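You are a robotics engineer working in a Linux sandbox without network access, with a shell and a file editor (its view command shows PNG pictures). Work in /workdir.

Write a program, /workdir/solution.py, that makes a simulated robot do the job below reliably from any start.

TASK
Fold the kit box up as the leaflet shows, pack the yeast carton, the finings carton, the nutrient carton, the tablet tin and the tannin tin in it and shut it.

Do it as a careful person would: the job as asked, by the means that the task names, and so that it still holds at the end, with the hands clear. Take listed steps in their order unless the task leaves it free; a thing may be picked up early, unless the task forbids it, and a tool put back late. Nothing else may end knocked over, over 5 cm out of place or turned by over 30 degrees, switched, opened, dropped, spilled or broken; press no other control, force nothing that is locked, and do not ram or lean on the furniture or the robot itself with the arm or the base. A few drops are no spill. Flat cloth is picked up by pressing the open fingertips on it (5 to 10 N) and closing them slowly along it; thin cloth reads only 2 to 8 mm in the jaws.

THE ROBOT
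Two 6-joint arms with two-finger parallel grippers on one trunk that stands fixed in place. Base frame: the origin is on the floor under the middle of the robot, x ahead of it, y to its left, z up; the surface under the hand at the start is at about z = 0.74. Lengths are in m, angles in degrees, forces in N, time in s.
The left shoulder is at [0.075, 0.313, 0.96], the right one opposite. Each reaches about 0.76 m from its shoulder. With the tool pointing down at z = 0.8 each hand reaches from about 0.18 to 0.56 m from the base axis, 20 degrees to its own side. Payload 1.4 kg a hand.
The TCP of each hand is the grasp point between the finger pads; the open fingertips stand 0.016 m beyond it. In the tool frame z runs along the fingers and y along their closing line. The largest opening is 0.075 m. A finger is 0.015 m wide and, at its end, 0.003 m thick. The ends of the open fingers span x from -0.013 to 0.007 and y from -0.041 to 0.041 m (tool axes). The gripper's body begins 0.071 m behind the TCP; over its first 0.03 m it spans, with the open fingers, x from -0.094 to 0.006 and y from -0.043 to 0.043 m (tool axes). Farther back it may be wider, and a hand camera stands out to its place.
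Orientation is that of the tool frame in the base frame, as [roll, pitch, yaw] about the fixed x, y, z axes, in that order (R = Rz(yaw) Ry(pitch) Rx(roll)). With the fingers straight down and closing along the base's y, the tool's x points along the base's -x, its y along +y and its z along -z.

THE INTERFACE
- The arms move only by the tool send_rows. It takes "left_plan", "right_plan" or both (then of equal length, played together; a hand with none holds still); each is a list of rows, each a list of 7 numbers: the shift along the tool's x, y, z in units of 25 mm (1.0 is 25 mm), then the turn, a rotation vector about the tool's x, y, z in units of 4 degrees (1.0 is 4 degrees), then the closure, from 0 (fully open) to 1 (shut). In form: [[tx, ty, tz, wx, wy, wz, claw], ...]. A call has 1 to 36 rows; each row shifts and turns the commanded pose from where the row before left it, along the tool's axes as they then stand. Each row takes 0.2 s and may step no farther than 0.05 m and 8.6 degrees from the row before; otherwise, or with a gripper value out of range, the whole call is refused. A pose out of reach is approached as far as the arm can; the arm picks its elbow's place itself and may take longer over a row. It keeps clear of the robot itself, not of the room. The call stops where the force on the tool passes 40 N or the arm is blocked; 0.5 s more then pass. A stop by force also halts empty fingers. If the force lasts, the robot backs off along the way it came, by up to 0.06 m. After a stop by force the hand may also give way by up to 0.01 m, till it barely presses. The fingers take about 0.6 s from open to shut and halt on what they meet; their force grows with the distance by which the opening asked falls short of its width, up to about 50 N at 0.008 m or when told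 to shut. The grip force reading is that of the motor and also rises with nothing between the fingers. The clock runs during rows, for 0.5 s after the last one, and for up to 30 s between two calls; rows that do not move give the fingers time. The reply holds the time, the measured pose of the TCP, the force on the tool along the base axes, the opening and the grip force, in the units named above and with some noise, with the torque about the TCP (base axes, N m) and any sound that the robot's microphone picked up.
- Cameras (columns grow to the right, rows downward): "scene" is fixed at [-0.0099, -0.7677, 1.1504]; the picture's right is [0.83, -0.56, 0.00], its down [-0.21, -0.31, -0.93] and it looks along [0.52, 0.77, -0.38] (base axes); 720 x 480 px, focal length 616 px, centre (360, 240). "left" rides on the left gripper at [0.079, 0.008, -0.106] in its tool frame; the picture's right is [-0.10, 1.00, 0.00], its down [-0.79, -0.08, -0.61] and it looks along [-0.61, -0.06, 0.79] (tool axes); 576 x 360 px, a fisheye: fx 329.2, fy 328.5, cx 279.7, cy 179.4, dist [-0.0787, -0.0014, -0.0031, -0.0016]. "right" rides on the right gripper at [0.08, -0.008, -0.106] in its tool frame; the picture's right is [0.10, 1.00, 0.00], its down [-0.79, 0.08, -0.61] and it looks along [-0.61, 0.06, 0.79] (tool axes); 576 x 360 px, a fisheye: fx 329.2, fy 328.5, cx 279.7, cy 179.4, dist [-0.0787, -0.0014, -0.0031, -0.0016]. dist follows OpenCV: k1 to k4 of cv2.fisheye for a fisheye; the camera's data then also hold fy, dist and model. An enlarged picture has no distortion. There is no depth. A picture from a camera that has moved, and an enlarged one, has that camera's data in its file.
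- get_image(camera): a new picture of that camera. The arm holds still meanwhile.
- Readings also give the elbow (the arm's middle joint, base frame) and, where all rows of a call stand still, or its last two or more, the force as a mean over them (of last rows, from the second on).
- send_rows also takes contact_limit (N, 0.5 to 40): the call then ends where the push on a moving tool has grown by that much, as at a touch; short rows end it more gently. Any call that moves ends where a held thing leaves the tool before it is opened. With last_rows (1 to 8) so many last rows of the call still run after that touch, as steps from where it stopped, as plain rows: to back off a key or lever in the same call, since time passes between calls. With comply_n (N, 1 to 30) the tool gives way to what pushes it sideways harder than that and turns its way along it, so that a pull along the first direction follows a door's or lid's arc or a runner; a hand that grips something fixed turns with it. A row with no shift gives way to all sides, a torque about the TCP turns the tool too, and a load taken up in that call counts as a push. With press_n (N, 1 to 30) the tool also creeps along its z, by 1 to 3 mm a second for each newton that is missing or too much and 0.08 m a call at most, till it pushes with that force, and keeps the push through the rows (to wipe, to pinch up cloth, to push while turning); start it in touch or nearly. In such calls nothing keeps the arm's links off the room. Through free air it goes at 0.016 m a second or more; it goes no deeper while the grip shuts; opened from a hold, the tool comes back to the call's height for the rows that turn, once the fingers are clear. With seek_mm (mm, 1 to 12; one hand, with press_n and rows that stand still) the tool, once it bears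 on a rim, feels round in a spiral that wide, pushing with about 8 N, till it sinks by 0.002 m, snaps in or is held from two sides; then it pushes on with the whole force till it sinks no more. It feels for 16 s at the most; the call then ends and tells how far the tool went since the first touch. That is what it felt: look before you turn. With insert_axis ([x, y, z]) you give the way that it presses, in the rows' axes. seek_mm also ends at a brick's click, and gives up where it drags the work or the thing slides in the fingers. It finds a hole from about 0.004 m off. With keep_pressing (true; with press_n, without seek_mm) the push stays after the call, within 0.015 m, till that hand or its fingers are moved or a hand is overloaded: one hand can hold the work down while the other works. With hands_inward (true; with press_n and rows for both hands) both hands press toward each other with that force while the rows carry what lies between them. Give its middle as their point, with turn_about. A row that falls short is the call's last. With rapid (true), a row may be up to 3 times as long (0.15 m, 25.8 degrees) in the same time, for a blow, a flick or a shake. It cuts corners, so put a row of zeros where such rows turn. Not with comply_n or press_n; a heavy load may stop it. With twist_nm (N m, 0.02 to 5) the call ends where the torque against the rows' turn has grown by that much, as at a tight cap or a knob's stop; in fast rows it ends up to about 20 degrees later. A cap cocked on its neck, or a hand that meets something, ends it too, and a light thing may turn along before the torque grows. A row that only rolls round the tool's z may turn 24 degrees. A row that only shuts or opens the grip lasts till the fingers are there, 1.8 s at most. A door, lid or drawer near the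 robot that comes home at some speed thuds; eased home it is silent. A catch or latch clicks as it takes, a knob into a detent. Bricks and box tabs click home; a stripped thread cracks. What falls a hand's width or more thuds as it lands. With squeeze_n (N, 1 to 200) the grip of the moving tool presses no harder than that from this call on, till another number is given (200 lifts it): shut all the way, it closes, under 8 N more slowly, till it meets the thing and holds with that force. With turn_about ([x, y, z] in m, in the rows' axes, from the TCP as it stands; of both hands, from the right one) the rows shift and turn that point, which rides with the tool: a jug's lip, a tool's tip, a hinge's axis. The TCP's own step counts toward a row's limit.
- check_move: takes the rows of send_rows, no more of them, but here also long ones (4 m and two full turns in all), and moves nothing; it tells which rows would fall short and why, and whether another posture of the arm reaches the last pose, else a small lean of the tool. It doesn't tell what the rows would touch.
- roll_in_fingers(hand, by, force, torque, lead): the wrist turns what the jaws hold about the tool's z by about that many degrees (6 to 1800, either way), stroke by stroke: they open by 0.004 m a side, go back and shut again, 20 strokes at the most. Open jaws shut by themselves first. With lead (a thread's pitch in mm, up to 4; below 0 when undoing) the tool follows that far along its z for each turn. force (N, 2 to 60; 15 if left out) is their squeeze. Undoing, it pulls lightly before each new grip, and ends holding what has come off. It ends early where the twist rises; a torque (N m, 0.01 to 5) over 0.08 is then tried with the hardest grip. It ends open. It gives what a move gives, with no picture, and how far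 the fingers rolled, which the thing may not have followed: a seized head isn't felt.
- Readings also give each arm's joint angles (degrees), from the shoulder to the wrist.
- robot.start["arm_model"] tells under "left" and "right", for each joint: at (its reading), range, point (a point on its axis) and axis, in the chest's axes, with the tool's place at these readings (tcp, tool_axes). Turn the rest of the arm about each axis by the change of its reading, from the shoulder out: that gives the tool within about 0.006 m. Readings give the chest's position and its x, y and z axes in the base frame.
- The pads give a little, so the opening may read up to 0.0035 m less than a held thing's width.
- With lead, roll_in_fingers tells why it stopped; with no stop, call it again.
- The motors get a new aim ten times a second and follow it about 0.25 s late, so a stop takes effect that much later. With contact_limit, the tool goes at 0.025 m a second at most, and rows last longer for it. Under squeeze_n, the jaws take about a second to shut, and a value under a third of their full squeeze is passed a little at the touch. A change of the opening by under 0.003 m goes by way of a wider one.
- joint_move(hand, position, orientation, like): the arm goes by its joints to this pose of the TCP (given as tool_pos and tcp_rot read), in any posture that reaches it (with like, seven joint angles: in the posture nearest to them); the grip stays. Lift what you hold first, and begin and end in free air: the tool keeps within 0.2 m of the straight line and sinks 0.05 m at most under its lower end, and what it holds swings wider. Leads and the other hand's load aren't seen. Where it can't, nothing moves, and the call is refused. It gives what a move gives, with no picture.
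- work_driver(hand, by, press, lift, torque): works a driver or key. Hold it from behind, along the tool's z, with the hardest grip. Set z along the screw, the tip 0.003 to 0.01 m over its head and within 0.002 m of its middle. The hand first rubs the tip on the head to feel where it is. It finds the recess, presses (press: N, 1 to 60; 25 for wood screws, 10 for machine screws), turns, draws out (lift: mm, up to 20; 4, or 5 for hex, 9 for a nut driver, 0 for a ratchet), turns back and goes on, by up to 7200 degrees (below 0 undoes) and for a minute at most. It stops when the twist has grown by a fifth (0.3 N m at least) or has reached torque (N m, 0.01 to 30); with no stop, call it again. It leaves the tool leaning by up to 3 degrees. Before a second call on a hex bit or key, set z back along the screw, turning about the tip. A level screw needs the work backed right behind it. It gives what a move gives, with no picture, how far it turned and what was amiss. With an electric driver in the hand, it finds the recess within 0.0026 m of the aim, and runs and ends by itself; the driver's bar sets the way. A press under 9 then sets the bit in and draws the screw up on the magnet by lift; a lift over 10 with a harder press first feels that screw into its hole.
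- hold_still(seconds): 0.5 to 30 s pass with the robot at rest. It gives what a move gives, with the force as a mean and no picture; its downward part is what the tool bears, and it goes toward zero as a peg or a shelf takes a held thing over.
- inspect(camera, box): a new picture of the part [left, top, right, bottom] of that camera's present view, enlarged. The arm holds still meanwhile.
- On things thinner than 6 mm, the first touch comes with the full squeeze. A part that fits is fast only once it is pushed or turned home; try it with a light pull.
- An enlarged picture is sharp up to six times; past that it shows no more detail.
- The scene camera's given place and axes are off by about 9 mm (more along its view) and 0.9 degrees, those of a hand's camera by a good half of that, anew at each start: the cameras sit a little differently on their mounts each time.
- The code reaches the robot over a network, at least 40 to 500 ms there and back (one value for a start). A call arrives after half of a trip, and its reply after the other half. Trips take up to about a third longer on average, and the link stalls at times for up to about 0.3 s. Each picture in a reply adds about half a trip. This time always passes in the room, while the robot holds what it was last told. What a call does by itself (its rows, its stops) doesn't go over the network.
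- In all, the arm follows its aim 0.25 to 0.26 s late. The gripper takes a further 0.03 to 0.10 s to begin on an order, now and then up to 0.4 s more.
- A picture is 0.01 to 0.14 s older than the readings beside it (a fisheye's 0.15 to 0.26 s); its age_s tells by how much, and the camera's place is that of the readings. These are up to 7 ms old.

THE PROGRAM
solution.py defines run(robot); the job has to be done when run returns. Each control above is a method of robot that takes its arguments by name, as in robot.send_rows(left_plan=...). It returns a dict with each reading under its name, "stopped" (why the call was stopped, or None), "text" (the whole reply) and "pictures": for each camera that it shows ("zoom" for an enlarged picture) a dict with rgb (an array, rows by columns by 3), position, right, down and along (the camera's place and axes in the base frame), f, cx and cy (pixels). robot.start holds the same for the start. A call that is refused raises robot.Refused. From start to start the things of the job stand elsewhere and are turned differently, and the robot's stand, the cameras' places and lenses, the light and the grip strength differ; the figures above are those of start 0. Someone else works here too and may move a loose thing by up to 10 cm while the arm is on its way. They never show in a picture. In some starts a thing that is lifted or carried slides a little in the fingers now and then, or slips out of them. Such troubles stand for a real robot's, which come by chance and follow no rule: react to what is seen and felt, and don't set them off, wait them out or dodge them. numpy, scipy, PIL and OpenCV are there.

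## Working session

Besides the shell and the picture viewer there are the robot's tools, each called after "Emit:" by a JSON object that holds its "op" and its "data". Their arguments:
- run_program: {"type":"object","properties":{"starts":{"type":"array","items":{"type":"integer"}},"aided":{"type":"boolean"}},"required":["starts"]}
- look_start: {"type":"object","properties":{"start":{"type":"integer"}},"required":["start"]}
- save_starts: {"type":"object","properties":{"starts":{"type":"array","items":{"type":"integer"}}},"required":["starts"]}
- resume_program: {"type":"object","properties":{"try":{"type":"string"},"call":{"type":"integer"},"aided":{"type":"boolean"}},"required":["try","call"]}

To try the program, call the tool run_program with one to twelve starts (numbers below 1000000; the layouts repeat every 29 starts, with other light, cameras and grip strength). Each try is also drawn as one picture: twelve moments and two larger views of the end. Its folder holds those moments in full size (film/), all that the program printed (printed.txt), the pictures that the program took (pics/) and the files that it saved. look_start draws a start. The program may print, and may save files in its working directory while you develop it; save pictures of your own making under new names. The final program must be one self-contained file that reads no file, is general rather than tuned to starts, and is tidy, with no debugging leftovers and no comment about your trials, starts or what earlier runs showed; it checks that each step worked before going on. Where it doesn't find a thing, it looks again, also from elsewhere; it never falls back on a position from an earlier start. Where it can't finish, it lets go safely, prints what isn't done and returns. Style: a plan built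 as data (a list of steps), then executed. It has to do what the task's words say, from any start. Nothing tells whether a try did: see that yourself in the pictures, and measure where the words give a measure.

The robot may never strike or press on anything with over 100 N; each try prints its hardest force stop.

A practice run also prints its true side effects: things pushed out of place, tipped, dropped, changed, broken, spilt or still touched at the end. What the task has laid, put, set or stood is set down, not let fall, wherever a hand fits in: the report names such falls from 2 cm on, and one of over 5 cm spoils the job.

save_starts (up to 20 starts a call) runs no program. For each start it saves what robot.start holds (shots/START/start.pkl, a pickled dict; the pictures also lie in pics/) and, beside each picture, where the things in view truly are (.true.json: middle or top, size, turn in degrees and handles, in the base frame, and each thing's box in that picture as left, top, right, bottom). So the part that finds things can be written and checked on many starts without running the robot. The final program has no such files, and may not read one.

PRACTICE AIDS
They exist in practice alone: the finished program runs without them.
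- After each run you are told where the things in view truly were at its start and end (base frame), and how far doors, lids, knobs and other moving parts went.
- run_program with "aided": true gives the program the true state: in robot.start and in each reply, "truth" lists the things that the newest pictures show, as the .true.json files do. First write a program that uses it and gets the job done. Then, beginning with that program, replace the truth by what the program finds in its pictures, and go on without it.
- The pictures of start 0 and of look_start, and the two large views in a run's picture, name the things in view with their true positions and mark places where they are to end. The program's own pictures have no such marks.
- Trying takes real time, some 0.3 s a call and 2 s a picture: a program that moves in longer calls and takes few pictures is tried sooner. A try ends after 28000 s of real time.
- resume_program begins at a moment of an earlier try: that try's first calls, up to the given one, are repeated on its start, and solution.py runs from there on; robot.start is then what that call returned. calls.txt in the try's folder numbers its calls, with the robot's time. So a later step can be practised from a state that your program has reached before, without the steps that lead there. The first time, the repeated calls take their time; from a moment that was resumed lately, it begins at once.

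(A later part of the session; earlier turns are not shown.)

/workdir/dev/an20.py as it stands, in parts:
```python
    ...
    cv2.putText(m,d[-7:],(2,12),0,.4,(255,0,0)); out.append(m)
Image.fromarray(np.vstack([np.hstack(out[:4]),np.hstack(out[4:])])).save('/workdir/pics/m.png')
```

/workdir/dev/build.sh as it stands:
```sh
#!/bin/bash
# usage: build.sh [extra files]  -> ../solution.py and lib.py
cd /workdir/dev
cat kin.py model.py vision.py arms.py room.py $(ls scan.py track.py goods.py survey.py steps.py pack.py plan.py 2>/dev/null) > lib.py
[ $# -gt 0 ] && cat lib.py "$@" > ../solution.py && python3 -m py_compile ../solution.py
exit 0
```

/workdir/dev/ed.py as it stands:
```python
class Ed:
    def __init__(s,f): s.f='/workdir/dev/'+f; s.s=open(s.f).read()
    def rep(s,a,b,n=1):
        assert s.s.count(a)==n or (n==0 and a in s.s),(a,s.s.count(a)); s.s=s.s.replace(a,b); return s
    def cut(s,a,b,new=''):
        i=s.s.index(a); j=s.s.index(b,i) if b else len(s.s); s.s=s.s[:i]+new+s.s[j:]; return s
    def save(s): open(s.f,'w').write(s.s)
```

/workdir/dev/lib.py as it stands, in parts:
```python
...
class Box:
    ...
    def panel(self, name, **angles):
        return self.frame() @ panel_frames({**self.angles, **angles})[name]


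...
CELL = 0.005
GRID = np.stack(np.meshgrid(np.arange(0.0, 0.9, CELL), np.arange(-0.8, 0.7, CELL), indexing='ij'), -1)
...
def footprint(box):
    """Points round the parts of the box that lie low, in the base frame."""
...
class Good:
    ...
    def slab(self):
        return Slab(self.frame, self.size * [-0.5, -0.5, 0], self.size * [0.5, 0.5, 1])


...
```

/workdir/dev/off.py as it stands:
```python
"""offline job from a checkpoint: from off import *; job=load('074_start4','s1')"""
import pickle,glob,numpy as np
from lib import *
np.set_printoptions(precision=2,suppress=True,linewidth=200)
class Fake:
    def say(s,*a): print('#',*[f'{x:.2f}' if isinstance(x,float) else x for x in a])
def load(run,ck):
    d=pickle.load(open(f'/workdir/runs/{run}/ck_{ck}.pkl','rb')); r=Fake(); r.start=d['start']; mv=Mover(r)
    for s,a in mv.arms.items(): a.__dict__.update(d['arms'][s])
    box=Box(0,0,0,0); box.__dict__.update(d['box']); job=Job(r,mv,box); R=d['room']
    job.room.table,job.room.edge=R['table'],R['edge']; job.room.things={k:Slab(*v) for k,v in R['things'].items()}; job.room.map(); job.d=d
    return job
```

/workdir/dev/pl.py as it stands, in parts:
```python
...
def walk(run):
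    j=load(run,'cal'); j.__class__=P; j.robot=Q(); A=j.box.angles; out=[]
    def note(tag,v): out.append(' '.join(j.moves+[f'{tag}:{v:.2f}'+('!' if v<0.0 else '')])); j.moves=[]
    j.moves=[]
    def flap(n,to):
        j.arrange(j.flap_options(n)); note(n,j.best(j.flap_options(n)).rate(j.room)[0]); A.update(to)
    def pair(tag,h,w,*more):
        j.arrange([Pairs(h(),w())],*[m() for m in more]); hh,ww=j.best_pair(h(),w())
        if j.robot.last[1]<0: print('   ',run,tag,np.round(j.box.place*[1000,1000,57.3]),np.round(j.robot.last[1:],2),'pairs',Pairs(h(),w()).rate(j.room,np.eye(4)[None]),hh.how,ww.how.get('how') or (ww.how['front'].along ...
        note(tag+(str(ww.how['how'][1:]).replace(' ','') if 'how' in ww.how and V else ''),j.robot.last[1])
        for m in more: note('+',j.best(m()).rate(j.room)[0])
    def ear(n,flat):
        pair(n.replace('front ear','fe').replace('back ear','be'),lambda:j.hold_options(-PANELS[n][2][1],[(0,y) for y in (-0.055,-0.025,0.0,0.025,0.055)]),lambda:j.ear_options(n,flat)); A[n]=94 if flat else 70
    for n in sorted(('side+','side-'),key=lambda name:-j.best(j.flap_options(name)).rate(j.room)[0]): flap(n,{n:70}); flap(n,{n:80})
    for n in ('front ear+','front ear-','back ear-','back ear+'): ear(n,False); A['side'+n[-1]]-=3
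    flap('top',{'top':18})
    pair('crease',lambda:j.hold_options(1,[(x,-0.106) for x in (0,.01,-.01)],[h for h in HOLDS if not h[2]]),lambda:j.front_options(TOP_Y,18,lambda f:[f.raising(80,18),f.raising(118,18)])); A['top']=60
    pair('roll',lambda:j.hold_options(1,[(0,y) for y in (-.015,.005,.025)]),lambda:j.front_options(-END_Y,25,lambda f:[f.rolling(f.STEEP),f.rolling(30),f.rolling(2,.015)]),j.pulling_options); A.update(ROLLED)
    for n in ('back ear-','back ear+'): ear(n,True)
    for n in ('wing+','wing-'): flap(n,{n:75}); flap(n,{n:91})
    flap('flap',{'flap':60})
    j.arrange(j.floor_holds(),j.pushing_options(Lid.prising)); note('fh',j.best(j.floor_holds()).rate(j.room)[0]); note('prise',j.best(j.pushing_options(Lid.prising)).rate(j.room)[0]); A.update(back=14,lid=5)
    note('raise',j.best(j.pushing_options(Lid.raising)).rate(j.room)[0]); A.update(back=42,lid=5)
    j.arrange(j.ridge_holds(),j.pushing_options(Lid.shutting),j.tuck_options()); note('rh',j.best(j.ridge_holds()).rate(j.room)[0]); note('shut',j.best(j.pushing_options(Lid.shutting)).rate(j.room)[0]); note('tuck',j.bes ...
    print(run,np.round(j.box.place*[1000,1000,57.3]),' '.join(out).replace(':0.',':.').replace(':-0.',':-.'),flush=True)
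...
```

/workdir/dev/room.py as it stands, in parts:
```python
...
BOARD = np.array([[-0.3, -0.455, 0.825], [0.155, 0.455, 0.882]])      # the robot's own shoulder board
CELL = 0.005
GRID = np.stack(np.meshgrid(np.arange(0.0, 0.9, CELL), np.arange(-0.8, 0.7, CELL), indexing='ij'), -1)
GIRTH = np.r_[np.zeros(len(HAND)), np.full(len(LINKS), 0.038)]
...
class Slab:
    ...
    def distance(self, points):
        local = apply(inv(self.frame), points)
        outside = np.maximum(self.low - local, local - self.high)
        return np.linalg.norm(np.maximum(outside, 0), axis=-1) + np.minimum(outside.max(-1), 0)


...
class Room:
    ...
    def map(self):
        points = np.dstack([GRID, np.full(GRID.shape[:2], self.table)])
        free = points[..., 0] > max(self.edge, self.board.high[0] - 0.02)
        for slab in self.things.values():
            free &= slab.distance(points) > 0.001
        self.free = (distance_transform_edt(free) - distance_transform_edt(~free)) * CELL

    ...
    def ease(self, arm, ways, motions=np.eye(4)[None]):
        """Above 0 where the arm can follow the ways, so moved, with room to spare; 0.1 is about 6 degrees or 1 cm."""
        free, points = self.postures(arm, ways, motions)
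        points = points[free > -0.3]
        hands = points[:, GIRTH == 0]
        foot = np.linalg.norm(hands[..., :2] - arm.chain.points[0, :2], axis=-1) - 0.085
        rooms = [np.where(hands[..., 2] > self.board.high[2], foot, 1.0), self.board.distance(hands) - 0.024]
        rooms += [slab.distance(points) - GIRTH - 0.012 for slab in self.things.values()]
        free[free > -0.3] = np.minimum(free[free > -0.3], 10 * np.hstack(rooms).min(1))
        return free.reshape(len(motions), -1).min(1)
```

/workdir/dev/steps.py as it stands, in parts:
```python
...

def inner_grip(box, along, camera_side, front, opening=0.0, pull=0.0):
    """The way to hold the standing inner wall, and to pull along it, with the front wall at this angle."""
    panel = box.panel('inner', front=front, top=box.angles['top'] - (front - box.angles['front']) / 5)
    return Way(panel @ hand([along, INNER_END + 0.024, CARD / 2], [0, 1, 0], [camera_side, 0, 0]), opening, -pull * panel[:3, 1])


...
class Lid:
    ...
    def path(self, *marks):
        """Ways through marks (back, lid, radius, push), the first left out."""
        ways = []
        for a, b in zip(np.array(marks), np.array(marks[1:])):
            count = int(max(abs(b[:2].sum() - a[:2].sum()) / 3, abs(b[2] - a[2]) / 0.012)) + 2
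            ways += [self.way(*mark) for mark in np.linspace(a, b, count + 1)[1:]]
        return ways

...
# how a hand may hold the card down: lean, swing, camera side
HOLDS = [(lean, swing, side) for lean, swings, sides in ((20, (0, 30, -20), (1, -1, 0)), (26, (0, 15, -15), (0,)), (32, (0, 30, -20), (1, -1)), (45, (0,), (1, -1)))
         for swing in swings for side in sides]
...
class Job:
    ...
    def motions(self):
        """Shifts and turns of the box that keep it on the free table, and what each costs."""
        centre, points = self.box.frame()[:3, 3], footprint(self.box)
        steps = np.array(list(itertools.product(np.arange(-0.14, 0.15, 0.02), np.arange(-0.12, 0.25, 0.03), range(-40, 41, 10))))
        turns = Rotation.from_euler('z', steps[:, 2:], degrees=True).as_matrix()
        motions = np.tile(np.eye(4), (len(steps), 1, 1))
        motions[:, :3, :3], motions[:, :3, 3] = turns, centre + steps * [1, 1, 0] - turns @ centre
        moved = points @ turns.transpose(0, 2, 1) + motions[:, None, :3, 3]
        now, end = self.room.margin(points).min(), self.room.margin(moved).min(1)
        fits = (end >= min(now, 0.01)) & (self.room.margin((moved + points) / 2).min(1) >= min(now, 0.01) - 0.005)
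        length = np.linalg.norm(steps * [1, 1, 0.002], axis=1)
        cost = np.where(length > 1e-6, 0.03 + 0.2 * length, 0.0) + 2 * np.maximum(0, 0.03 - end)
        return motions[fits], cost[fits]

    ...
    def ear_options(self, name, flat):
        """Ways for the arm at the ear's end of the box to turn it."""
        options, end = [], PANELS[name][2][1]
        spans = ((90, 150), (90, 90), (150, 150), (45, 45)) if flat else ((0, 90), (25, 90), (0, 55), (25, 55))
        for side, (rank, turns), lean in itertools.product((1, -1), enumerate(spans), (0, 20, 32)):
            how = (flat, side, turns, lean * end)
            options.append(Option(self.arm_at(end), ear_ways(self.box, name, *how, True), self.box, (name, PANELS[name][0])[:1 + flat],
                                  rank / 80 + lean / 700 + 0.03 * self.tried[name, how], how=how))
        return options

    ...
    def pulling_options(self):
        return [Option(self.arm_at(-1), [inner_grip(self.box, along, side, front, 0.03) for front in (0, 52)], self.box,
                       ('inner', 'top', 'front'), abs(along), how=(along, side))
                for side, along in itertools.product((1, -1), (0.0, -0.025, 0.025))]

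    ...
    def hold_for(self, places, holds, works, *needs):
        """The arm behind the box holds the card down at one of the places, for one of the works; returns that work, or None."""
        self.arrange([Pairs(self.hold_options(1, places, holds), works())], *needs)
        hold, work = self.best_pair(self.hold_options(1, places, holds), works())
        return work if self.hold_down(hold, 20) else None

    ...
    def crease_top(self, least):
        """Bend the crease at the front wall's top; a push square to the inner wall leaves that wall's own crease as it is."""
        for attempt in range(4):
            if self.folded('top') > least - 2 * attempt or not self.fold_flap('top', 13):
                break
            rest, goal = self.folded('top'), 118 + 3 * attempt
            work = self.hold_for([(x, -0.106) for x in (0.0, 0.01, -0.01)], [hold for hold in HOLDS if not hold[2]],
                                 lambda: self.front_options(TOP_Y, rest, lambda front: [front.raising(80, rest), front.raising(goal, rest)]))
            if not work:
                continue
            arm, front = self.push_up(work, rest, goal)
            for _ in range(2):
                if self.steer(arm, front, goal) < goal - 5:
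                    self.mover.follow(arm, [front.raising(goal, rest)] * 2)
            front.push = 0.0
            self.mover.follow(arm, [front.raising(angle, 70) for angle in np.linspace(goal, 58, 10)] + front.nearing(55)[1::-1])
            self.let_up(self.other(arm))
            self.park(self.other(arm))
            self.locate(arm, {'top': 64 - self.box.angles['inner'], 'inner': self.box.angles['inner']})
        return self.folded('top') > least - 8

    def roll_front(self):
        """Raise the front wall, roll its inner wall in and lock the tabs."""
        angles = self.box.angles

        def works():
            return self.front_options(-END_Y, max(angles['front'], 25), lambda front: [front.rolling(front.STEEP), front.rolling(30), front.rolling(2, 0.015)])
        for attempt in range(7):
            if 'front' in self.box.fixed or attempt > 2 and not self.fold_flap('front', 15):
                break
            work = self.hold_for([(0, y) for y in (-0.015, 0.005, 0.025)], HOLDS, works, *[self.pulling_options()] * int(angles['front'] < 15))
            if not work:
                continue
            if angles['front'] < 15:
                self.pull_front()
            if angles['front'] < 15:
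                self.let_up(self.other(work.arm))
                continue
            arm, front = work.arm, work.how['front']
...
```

```bash
cd /workdir/dev; cat > mp.py <<'E'
from off import *
import cv2,sys
ims=[]
for r in sys.argv[1:]:
    j=load(r,'cal'); f=j.room.free; im=np.where(f[...,None]>0,np.uint8([255,255,255]),np.uint8([160,160,160])).astype(np.uint8); im=cv2.resize(im,None,fx=2,fy=2,interpolation=0)
    for p in footprint(j.box): c=(p[:2]-GRID[0,0])/CELL*2; cv2.circle(im,(int(c[1]),int(c[0])),2,(0,0,255),-1)
    im=np.ascontiguousarray(im[::-1,::-1]); cv2.putText(im,r,(5,20),0,.6,(0,0,0))
    sc=cv2.imread(sorted(glob.glob(f'/workdir/runs/{r}/film/*'))[0]); sc=cv2.resize(sc,(540,360)); ims.append(np.hstack([im,sc]))
cv2.imwrite('/workdir/pics/m.png',np.vstack(ims))
E
python3 mp.py 074_start5 073_start10 073_start3; sed -n 1,63p scan.py
```

```text
# ---------------------------------------------------------------- the table and what stands on it
def log_colours(picture, blur=0.6):
    return np.log(cv2.GaussianBlur(picture['rgb'].astype(np.float32), (0, 0), blur) + 4)


def in_view(pixels):
    """Whether a hand's camera sees these pixels, past its own open fingers."""
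    u, v = np.abs(pixels[..., 0] - 280), pixels[..., 1]
    return (u < 270) & (v > 3) & (v < 255) & ((v < 110) | (u < 70) | (u > 0.75 * v + 30))


def card_colour(views, box):
    """The flat card's log colour in each view."""
    spots = apply(box.frame(), [(x, y, CARD) for x in np.linspace(-0.09, 0.09, 9) for y in np.linspace(-0.15, 0.28, 20)])
    pixels = [project(picture, apply(inv(camera), spots)) for picture, camera in views]
    return [np.median(sample(log_colours(picture), seen[in_view(seen)][None])[0], 0) for (picture, _), seen in zip(views, pixels)]


def mosaic(views, box):
    """Per cell of the table: the median warmth, and the step in brightness away from the robot."""
    points, layers = np.dstack([GRID, np.full(GRID.shape[:2], box.table)]), []
    for (picture, camera), card in zip(views, card_colour(views, box)):
        pixels = project(picture, apply(inv(camera), points))
        colour = sample(log_colours(picture, 1.0), pixels) - card
        layer = np.dstack([colour[..., 0] - colour[..., 2], np.abs(gaussian_filter1d(colour.mean(2), 1, 0, order=1))])
        layers.append(np.ma.array(layer, mask=np.repeat(~in_view(pixels)[..., None], 2, 2)))
    return np.ma.median(np.ma.array(layers), 0).filled(0).astype(np.float32).transpose(2, 0, 1)


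def best_fit(image, inside, outside, yaws, allowed, table):
    """The frame in which the image is highest within one rectangle (x0, x1, y0, y1) and lowest in the rest of another."""
    offsets, found = np.stack(np.meshgrid(*[np.arange(-56, 57) * CELL] * 2, indexing='ij'), -1), []
    for yaw in yaws:
        x, y = np.moveaxis(offsets @ turn(UP, yaw)[:2, :2], -1, 0)
        within, around = (np.clip(np.min([x - a, b - x, y - c, d - y], 0) / CELL + 0.5, 0, 1) for a, b, c, d in (inside, outside))
        around = around - within
        score = cv2.filter2D(image, -1, np.float32(within / within.sum() - around / max(around.sum(), 1)))
        at = np.unravel_index(np.where(allowed, score, -np.inf).argmax(), score.shape)
        found.append((score[at], yaw, *GRID[at]))
    _, yaw, x, y = max(found)
    return pose(turn(UP, yaw), [x, y, table])


def scan_room(room, views, box):
    """Find the table's near edge, the tray and the leaflet, in pictures that show the flat blank."""
    warmth, step = mosaic(views, box)
    x, y, centre = GRID[..., 0], GRID[..., 1], box.frame()[:3, 3]
    near = footprint(box)[:, 0].min()
    lines = np.percentile(cv2.dilate(step, np.ones((3, 1), np.uint8))[:, np.abs(y[0] + 0.1) < 0.45], 20, axis=1)
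    edges = x[(lines > 0.035) & (lines >= np.roll(lines, 1)) & (x[:, 0] < near + 0.02), 0]
    edge = edges[-1] if len(edges) else near - 0.02
    tray = best_fit(np.float32((warmth < -0.42) | (warmth > 0.35)), (-0.1, 0.1, -0.115, 0.115), (-0.125, 0.125, -0.14, 0.14),
                    range(-90, 90, 4), (x > edge + 0.06) & (np.abs(y) < 0.55), box.table)
    paper = np.float32((warmth < -0.24) & (Slab(tray, [-0.11, -0.125, -1], [0.11, 0.125, 1]).distance(np.dstack([GRID, x])) > 0))
    leaflet = best_fit(paper, (0, 0.035, -0.21, 0.21), (-0.035, 0.035, -0.25, 0.25), range(-45, 46, 2), x > centre[0] + 0.08, box.table)
    room.table, room.edge = box.table, edge
    room.things = {'tray': Slab(tray, [-0.1, -0.115, 0], [0.1, 0.115, 0.028]),
                   'leaflet foot': Slab(leaflet, [-0.004, -0.225, 0], [0.2, 0.225, 0.01]),
                   'leaflet': Slab(leaflet @ pose(turn([0, 1, 0], 35)), [0, -0.225, 0], [0.01, 0.225, 0.32]),
                   'beyond': Slab(pose(position=(0, 0, box.table)), [0, -2, 0], [1, -0.74, 0.3])}
    room.map()
```

View /workdir/pics/m.png

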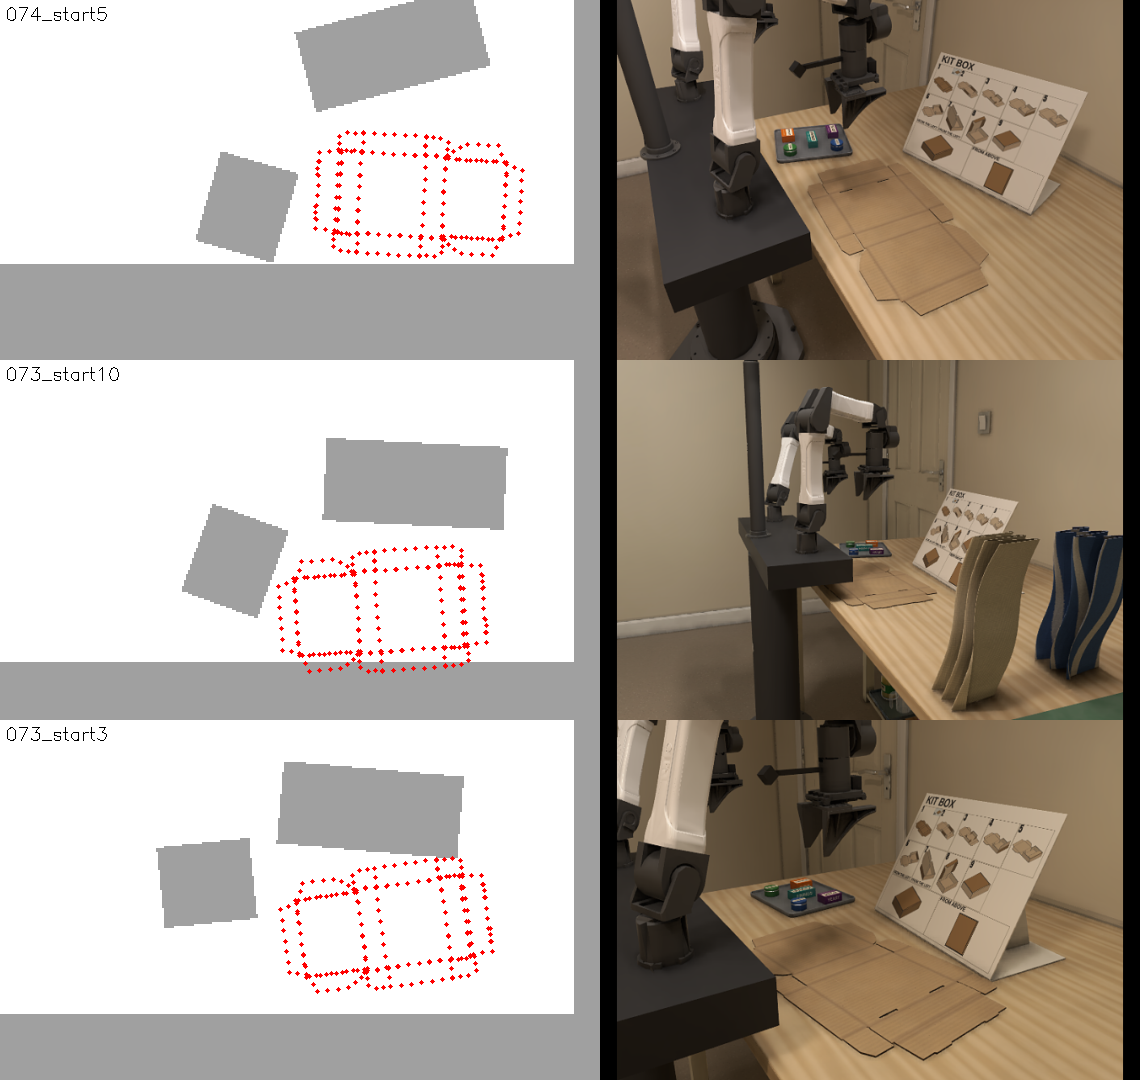

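```bash
cd /workdir/dev; python3 - <<'E'
from off import *
for d in sorted(glob.glob('/workdir/runs/07[34]*')):
    try: j=load(d.split('/')[-1],'cal')
    except Exception as e: continue
    print(d[-11:],round(j.room.edge,3),round(footprint(j.box)[:,0].min(),3),end=' | ')
E
cat > /tmp/p.py <<'E'
import sys; sys.path.insert(0,'/workdir/dev')
from ed import Ed
e=Ed('room.py')
e.rep("        free = points[..., 0] > max(self.edge, self.board.high[0] - 0.02)\n","        free = points[..., 0] > max(self.edge - OVERHANG, COLUMN)\n")
e.rep("CELL = 0.005\n","COLUMN, OVERHANG = 0.09, 0.1      # how near the robot's column, and how far past the table's edge, flat card may lie\nCELL = 0.005\n")
e.rep("        rooms += [slab.distance(points) - GIRTH - 0.012 for slab in self.things.values()]\n","""        rooms += [slab.distance(points) - GIRTH - 0.012 for slab in self.things.values()]
        if self.things:
            rooms.append(np.where(hands[..., 2] < self.table + 0.011, hands[..., 0] - self.edge + 0.005, 1.0))
""")
e.save()
e=Ed('steps.py')
e.rep("        length = np.linalg.norm(steps * [1, 1, 0.002], axis=1)\n        cost = np.where(length > 1e-6, 0.03 + 0.2 * length, 0.0) + 2 * np.maximum(0, 0.03 - end)\n",
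"""        fits &= centre[0] + steps[:, 0] >= min(centre[0], self.room.edge + 0.085)
        length, beyond = np.linalg.norm(steps * [1, 1, 0.002], axis=1), np.maximum(0, self.room.edge + 0.01 - moved[..., 0].min(1))
        cost = np.where(length > 1e-6, 0.03 + 0.2 * length, 0.0) + 2 * np.maximum(0, 0.03 - end) + 0.7 * beyond
""")
e.rep("(32, (0, 30, -20), (1, -1)), (45, (0,), (1, -1)))","(32, (0, 30, -20), (1, -1)), (45, (0, 20, -20), (1, -1)))")
e.rep("for side, (rank, turns), lean in itertools.product((1, -1), enumerate(spans), (0, 20, 32)):","for side, (rank, turns), lean in itertools.product((1, -1), enumerate(spans), (0, 20, 32, 41)):")
e.rep("""self.hold_for([(x, -0.106) for x in (0.0, 0.01, -0.01)], [hold for hold in HOLDS if not hold[2]],""","""self.hold_for([(x, -0.106) for x in (0.0, 0.01, -0.01)], [hold for hold in HOLDS if not hold[2] or hold[0] > 30],""")
e.rep("for y in (-0.015, 0.005, 0.025)], HOLDS, works","for y in (-0.015, 0.005, 0.025, 0.05)], HOLDS, works")
e.rep("def inner_grip(box, along, camera_side, front, opening=0.0, pull=0.0):\n    \"\"\"The way to hold the standing inner wall, and to pull along it, with the front wall at this angle.\"\"\"\n    panel = box.panel('inner', front=front, top=box.angles['top'] - (front - box.angles['front']) / 5)",
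"def inner_grip(box, along, camera_side, give, front, opening=0.0, pull=0.0):\n    \"\"\"The way to hold the standing inner wall, and to pull along it, with the front wall at this angle; the top crease gives a share of that.\"\"\"\n    panel = box.panel('inner', front=front, top=box.angles['top'] - give * (front - box.angles['front']))")
e.rep("""[inner_grip(self.box, along, side, front, 0.03) for front in (0, 52)], self.box,
                       ('inner', 'top', 'front'), abs(along), how=(along, side))
                for side, along in itertools.product((1, -1), (0.0, -0.025, 0.025))]""","""[inner_grip(self.box, along, side, give, front, 0.03) for front in (0, 52)], self.box,
                       ('inner', 'top', 'front'), abs(along) + (give - 0.2) / 4, how=(along, side, give))
                for side, along, give in itertools.product((1, -1), (0.0, -0.025, 0.025), (0.2, 0.45))]""")
e.save()
p=Ed('pl.py').rep("[h for h in HOLDS if not h[2]]","[h for h in HOLDS if not h[2] or h[0]>30]").rep("(-.015,.005,.025)","(-.015,.005,.025,.05)").save()
E
python3 /tmp/p.py; ./build.sh; export OMP_NUM_THREADS=1 OPENBLAS_NUM_THREADS=1; time ( python3 pl.py 074_start5 073_start0 > /tmp/a.txt 2>&1 & python3 pl.py 073_start{3,10} > /tmp/b.txt 2>&1; wait ); cat /tmp/a.txt /tmp/b.txt
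```

```text
/073_start0 0.155 0.15 | /073_start1 0.185 0.243 | 073_start10 0.14 0.121 | 073_start13 0.19 0.178 | /073_start3 0.16 0.22 | /073_start6 0.135 0.115 | /073_start7 0.245 0.303 | /073_start9 0.073 0.093 | 074_start11 0.229 0.249 | 074_start14 0.14 0.12 | 074_start16 0.195 0.205 | 074_start17 0.265 0.323 | 074_start18 0.155 0.149 | 074_start19 0.206 0.226 | 074_start20 0.045 0.17 | /074_start4 0.24 0.286 | /074_start5 0.239 0.259 | /074_start8 0.17 0.204 | 074_start5 [ 354. -189.  177.] side-:.15 side-:.10 side+:.05 side+:.05 fe+:.08 S50/40 fe-:.09 S30/-20 be-:.09 be+:.07 top:.10 crease:.06 D63 roll:.12 +:.09 be-:.11 S20/0 be+:.09 wing+:.04 wing+:.03 S30/-10 wing-:.15 wing-:.10 flap:.14 S50/-20 fh:.08 prise:.03 raise:.13 S67/10 rh:.15 shut:.11 tuck:.12
073_start0 [ 310. -285.   -0.] side+:.15 side+:.10 S50/-20 side-:.09 side-:.07 S20/0 fe+:.16 S20/10 fe-:.16 be-:.10 S85/0 be+:.09 S36/0 top:.10 S50/-10 crease:.09 roll:.13 +:.15 S20/0 be-:.09 S20/20 be+:.03 wing+:.15 wing+:.10 S100/-40 wing-:.15 wing-:.10 flap:.14 S63/10 fh:.09 prise:.06 raise:.13 S36/20 rh:.15 shut:.15 tuck:.15
    073_start3 be+ [ 392. -304.   18.] [-0.07  0.13  0.08] pairs [0.03] {'kind': ('right', 20, 0, 1)} (True, -1, (90, 90), 41) best [0.15] [0.08] 330
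073_start3 [ 332. -274.   -2.] D122 side-:.10 side-:.10 side+:.10 S20/0 side+:.10 S122/-10 fe+:.16 S50/0 fe-:.16 be-:.09 S117/0 be+:.09 S72/0 top:.10 S72/0 crease:.01 S72/-10 roll:.09 +:.12 S100/20 be-:.10 S20/10 be+:-.07! wing+:.15 wing+:.10 S67/-30 wing-:.10 wing-:.10 flap:.14 S63/20 fh:.15 prise:.06 raise:.14 S122/-10 rh:.15 shut:.15 tuck:.15
    073_start10 be- [ 357. -354.    4.] [-0.11  0.15 -0.12] pairs [-0.12] {'kind': ('right', 20, 0, 0)} (False, 1, (0, 90), 32) best [0.15] [-0.12] 83
    073_start10 crease [ 257. -324.  -16.] [-0.33 -0.31 -0.1 ] pairs [-0.31] {'kind': ('left', 45, 0, 1)} (0.045, 1) best [-0.31] [-0.1] 67
    073_start10 roll [ 277. -324.   -6.] [-0.08 -0.07 -0.02] pairs [-0.07] {'kind': ('left', 20, 30, 1)} (0.025, -1) best [-0.07] [-0.02] 75
    073_start10 be- [ 317. -354.   -6.] [-0.12  0.09 -0.03] pairs [-0.03] {'kind': ('right', 20, -20, 1)} (True, -1, (150, 150), 41) best [0.15] [-0.03] 113
    073_start10 be+ [ 317. -354.   14.] [-0.08  0.13  0.02] pairs [0.02] {'kind': ('right', 20, 0, 1)} (True, -1, (90, 90), 41) best [0.15] [0.02] 113
073_start10 [ 317. -264.    4.] side+:.14 side+:.09 S134/0 side-:-.06! S90/0 side-:-.04! S155/-10 fe+:.14 S20/20 fe-:.10 S50/-10 be-:-.11! S50/10 be+:.02 top:.10 S60/-30 crease:-.33! S20/10 roll:-.08! +:.12 S50/0 be-:-.12! S0/20 be+:-.08! wing+:.15 wing+:.10 S50/-40 wing-:.13 wing-:.08 S60/10 flap:.14 S72/20 fh:.15 prise:.06 raise:-.10! S180/0 rh:.15 shut:.15 tuck:.15
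real	2m3.922s
user	3m41.266s
sys	0m5.422s
```

```bash
cd /workdir/dev; ls; wc -l kin.py model.py vision.py arms.py room.py scan.py track.py goods.py survey.py steps.py pack.py plan.py; cat mk.sh; cat exp30.py; cat plan.py
```

```text
an1.py
an10.py
an11.py
an12.py
an13.py
an14.py
an15.py
an16.py
an17.py
an18.py
an19.py
an2.py
an20.py
an21.py
an3.py
an4.py
an5.py
an6.py
an7.py
an8.py
an9.py
arms.py
arms_v12.py
build.sh
cam0.py
ck.sh
data.py
dbg.py
dry1.py
ds.py
e1.py
e10.py
e11.py
e12.py
e13.py
e14.py
e2.py
e3.py
e4.py
e5.py
e6.py
e7.py
e8.py
e9.py
ears.py
ed.py
exp1.py
exp10.py
exp11.py
exp12.py
exp13.py
exp14.py
exp15.py
exp16.py
exp17.py
exp18.py
exp19.py
exp2.py
exp20.py
exp21.py
exp22.py
exp23.py
exp24.py
exp25.py
exp26.py
exp27.py
exp28.py
exp3.py
exp30.py
exp4.py
exp5.py
exp6.py
exp7.py
exp8.py
exp9.py
flat0.py
fold0.py
goods.py
hard.txt
kin.py
lib.py
mk.sh
mkck.py
mock.py
model.py
mont.py
moves.py
mp.py
off.py
pack.py
pack_v11.py
pinch0.py
pinch1.py
pl.py
plan.py
room.py
scan.py
sides.py
st.py
state.py
state_cal12.py
steps.py
steps_v1.py
steps_v10.py
steps_v11.py
steps_v12.py
steps_v2.py
steps_v3.py
steps_v4.py
steps_v5.py
steps_v6.py
steps_v7.py
steps_v8.py
steps_v9.py
survey.py
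survey_v1.py
sv.py
sv2.py
sv3.py
sv4.py
sv5.py
t1.py
t10.py
t11.py
t2.py
t3.py
t4.py
t5.py
t6.py
t7.py
t8.py
t9.py
t_find.py
tr.sh
track.py
track2.py
track_v1.py
v1.py
vision.py
why.py
   154 kin.py
    80 model.py
   211 vision.py
   272 arms.py
   126 room.py
    63 scan.py
   330 track.py
    66 goods.py
   131 survey.py
  1127 steps.py
   160 pack.py
    60 plan.py
  2780 total
#!/bin/bash
# mk.sh JOB FROM UNTIL [state]
cd /workdir/dev; (cat exp30.py; echo "JOB,FROM,UNTIL=$1,$2,$3") > /tmp/e.py
if [ "$2" = None ]; then ./build.sh dbg.py /tmp/e.py; else ./build.sh dbg.py state.py /tmp/e.py; fi
def run(robot):
    import traceback
    robot=Log(robot); mock=robot.r.__class__.__name__=='Mock'; out=[]
    try:
        if FROM is None:
            mv=Mover(robot); box=Box(.4,-.2,0,TABLE); robot.mover,robot.box=mv,box; job=robot.job=JOB(robot,mv,box)
            ok=find_blank(job); print('blank',ok,robot.n,box.place[:2]*1000,round(np.degrees(box.place[2])),robot.true().get('box'))
            if not ok or not survey_table(job): print('NO SURVEY'); return
            if robot.truth: robot.sync()
            r=job.room; print('room',robot.n,'edge',round(r.edge,3),[(np.round(r.things[n].frame[:2,3],2),round(np.degrees(rotvec(r.things[n].frame[:3,:3])[2]))) for n in ('tray','leaflet foot')])
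            robot.checkpoint('cal',quiet=True)
        else:
            mv,box=robot.restore(); job=robot.job=JOB(robot,mv,box)
            if robot.roomstate: d=robot.roomstate; job.room.table,job.room.edge=d['table'],d['edge']; job.room.things={k:Slab(*v) for k,v in d['things'].items()}; job.room.map()
            else: job.true_room(.19)
            if robot.truth and JOB is Aided: robot.sync()
        for k,(what,do,*args) in list(enumerate(make_plan(job)))[FROM or 0:UNTIL]:
            robot.say('STEP',k,what,*args); ok=do(*args); out.append(f'{k}:{robot.n}'); robot.say(robot.true())
            if not ok and not mock: print('FAILED',k,what,args,robot.true()); break
            robot.checkpoint(f's{k}',quiet=True)
        for arm in job.arms: job.park(arm)
    except Exception: print(traceback.format_exc()[-900:])
    finally:
        print(*out); print('real',round(time.time()-robot.t0),'cpu',round(time.process_time()),'clock',robot.last.get('clock')); robot.save()


# ---------------------------------------------------------------- the job
TABLE = 0.74
LOOKOUTS = ((0.33, -0.2), (0.3, -0.36), (0.33, -0.04), (0.42, -0.28), (0.42, -0.1))


def find_blank(job):
    """Look down on the table from one place after another, till the flat blank is recognised."""
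    arm, views = job.right, [(picture, read_camera(picture)) for picture in job.robot.start['pictures'].values()]
    job.park(job.left)
    for x, y in LOOKOUTS:
        tool = hand([x, y, TABLE + 0.26], [-0.35, 0, -1], [-1, 0, 0])
        job.mover.swing(arm, arm.solve(tool, seed_for(arm, tool))[0], FULL_OPENING)
        views.append((job.robot.get_image(camera=arm.side)['pictures'][arm.side], arm.camera()))
        matches = []
        for place in blank_candidates(views, TABLE):
            seen = match_flat(views[-1][0], inv(job.box.frame(place)) @ views[-1][1], 0.036)[1]
            matches.append((0 if seen is None else seen[3].sum(), tuple(place)))
        job.robot.say('blank', [(round(w), np.round(p, 2)) for w, p in matches])
        if max(matches)[0] > 30:
            job.box.place = np.array(max(matches)[1])
            return True
    return False


def survey_table(job):
    """Calibrate both arms on the flat blank, and map what stands round it."""
    survey, views = Survey(job.mover, job.box), []
    for arm in job.arms:
        job.park(job.other(arm))
        for q in survey.poses(arm, 12):
            job.mover.swing(arm, q, FULL_OPENING)
            survey.look(arm)
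        if survey.review(arm) < 5:
            return False
        job.robot.say('scatter', survey.scatter() * 1000)
    for arm in job.arms:
        own = [(picture, arm.camera(state)) for state, picture in survey.pictures[arm]]
        arm.card, views = np.median(card_colour(own, job.box), 0), views + own
    scan_room(job.room, views, job.box)
    job.park(job.left)
    return True


def make_plan(job):
    """The steps: what is done, the function that does it and tells whether it worked, and its arguments."""
    packer = Packer(job)
    return [('fold both side walls up', job.fold_sides, 72),
            *[('turn an ear in', job.turn_ear, ear, 62) for ear in ('front ear+', 'front ear-', 'back ear-', 'back ear+')],
            ('lift the inner wall off the table', job.fold_flap, 'top', 13),
            ("crease the front wall's top", job.crease_top, 56),
            ('roll the front wall over and lock its tabs', job.roll_front),
            *[('press a back ear home', job.turn_ear, ear, 82) for ear in ('back ear-', 'back ear+')],
            *[("fold a lid's wing in", job.fold_flap, wing, 88) for wing in ('wing+', 'wing-')],
            ('fold the tuck flap in', job.fold_flap, 'flap', 50),
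            ('raise the back wall and the lid', job.raise_back),
            *[('pack the ' + name, packer.pack, name) for name in GOODS],
            ('see that all is in the box', packer.check),
            ('shut the lid', job.shut_lid)]
```

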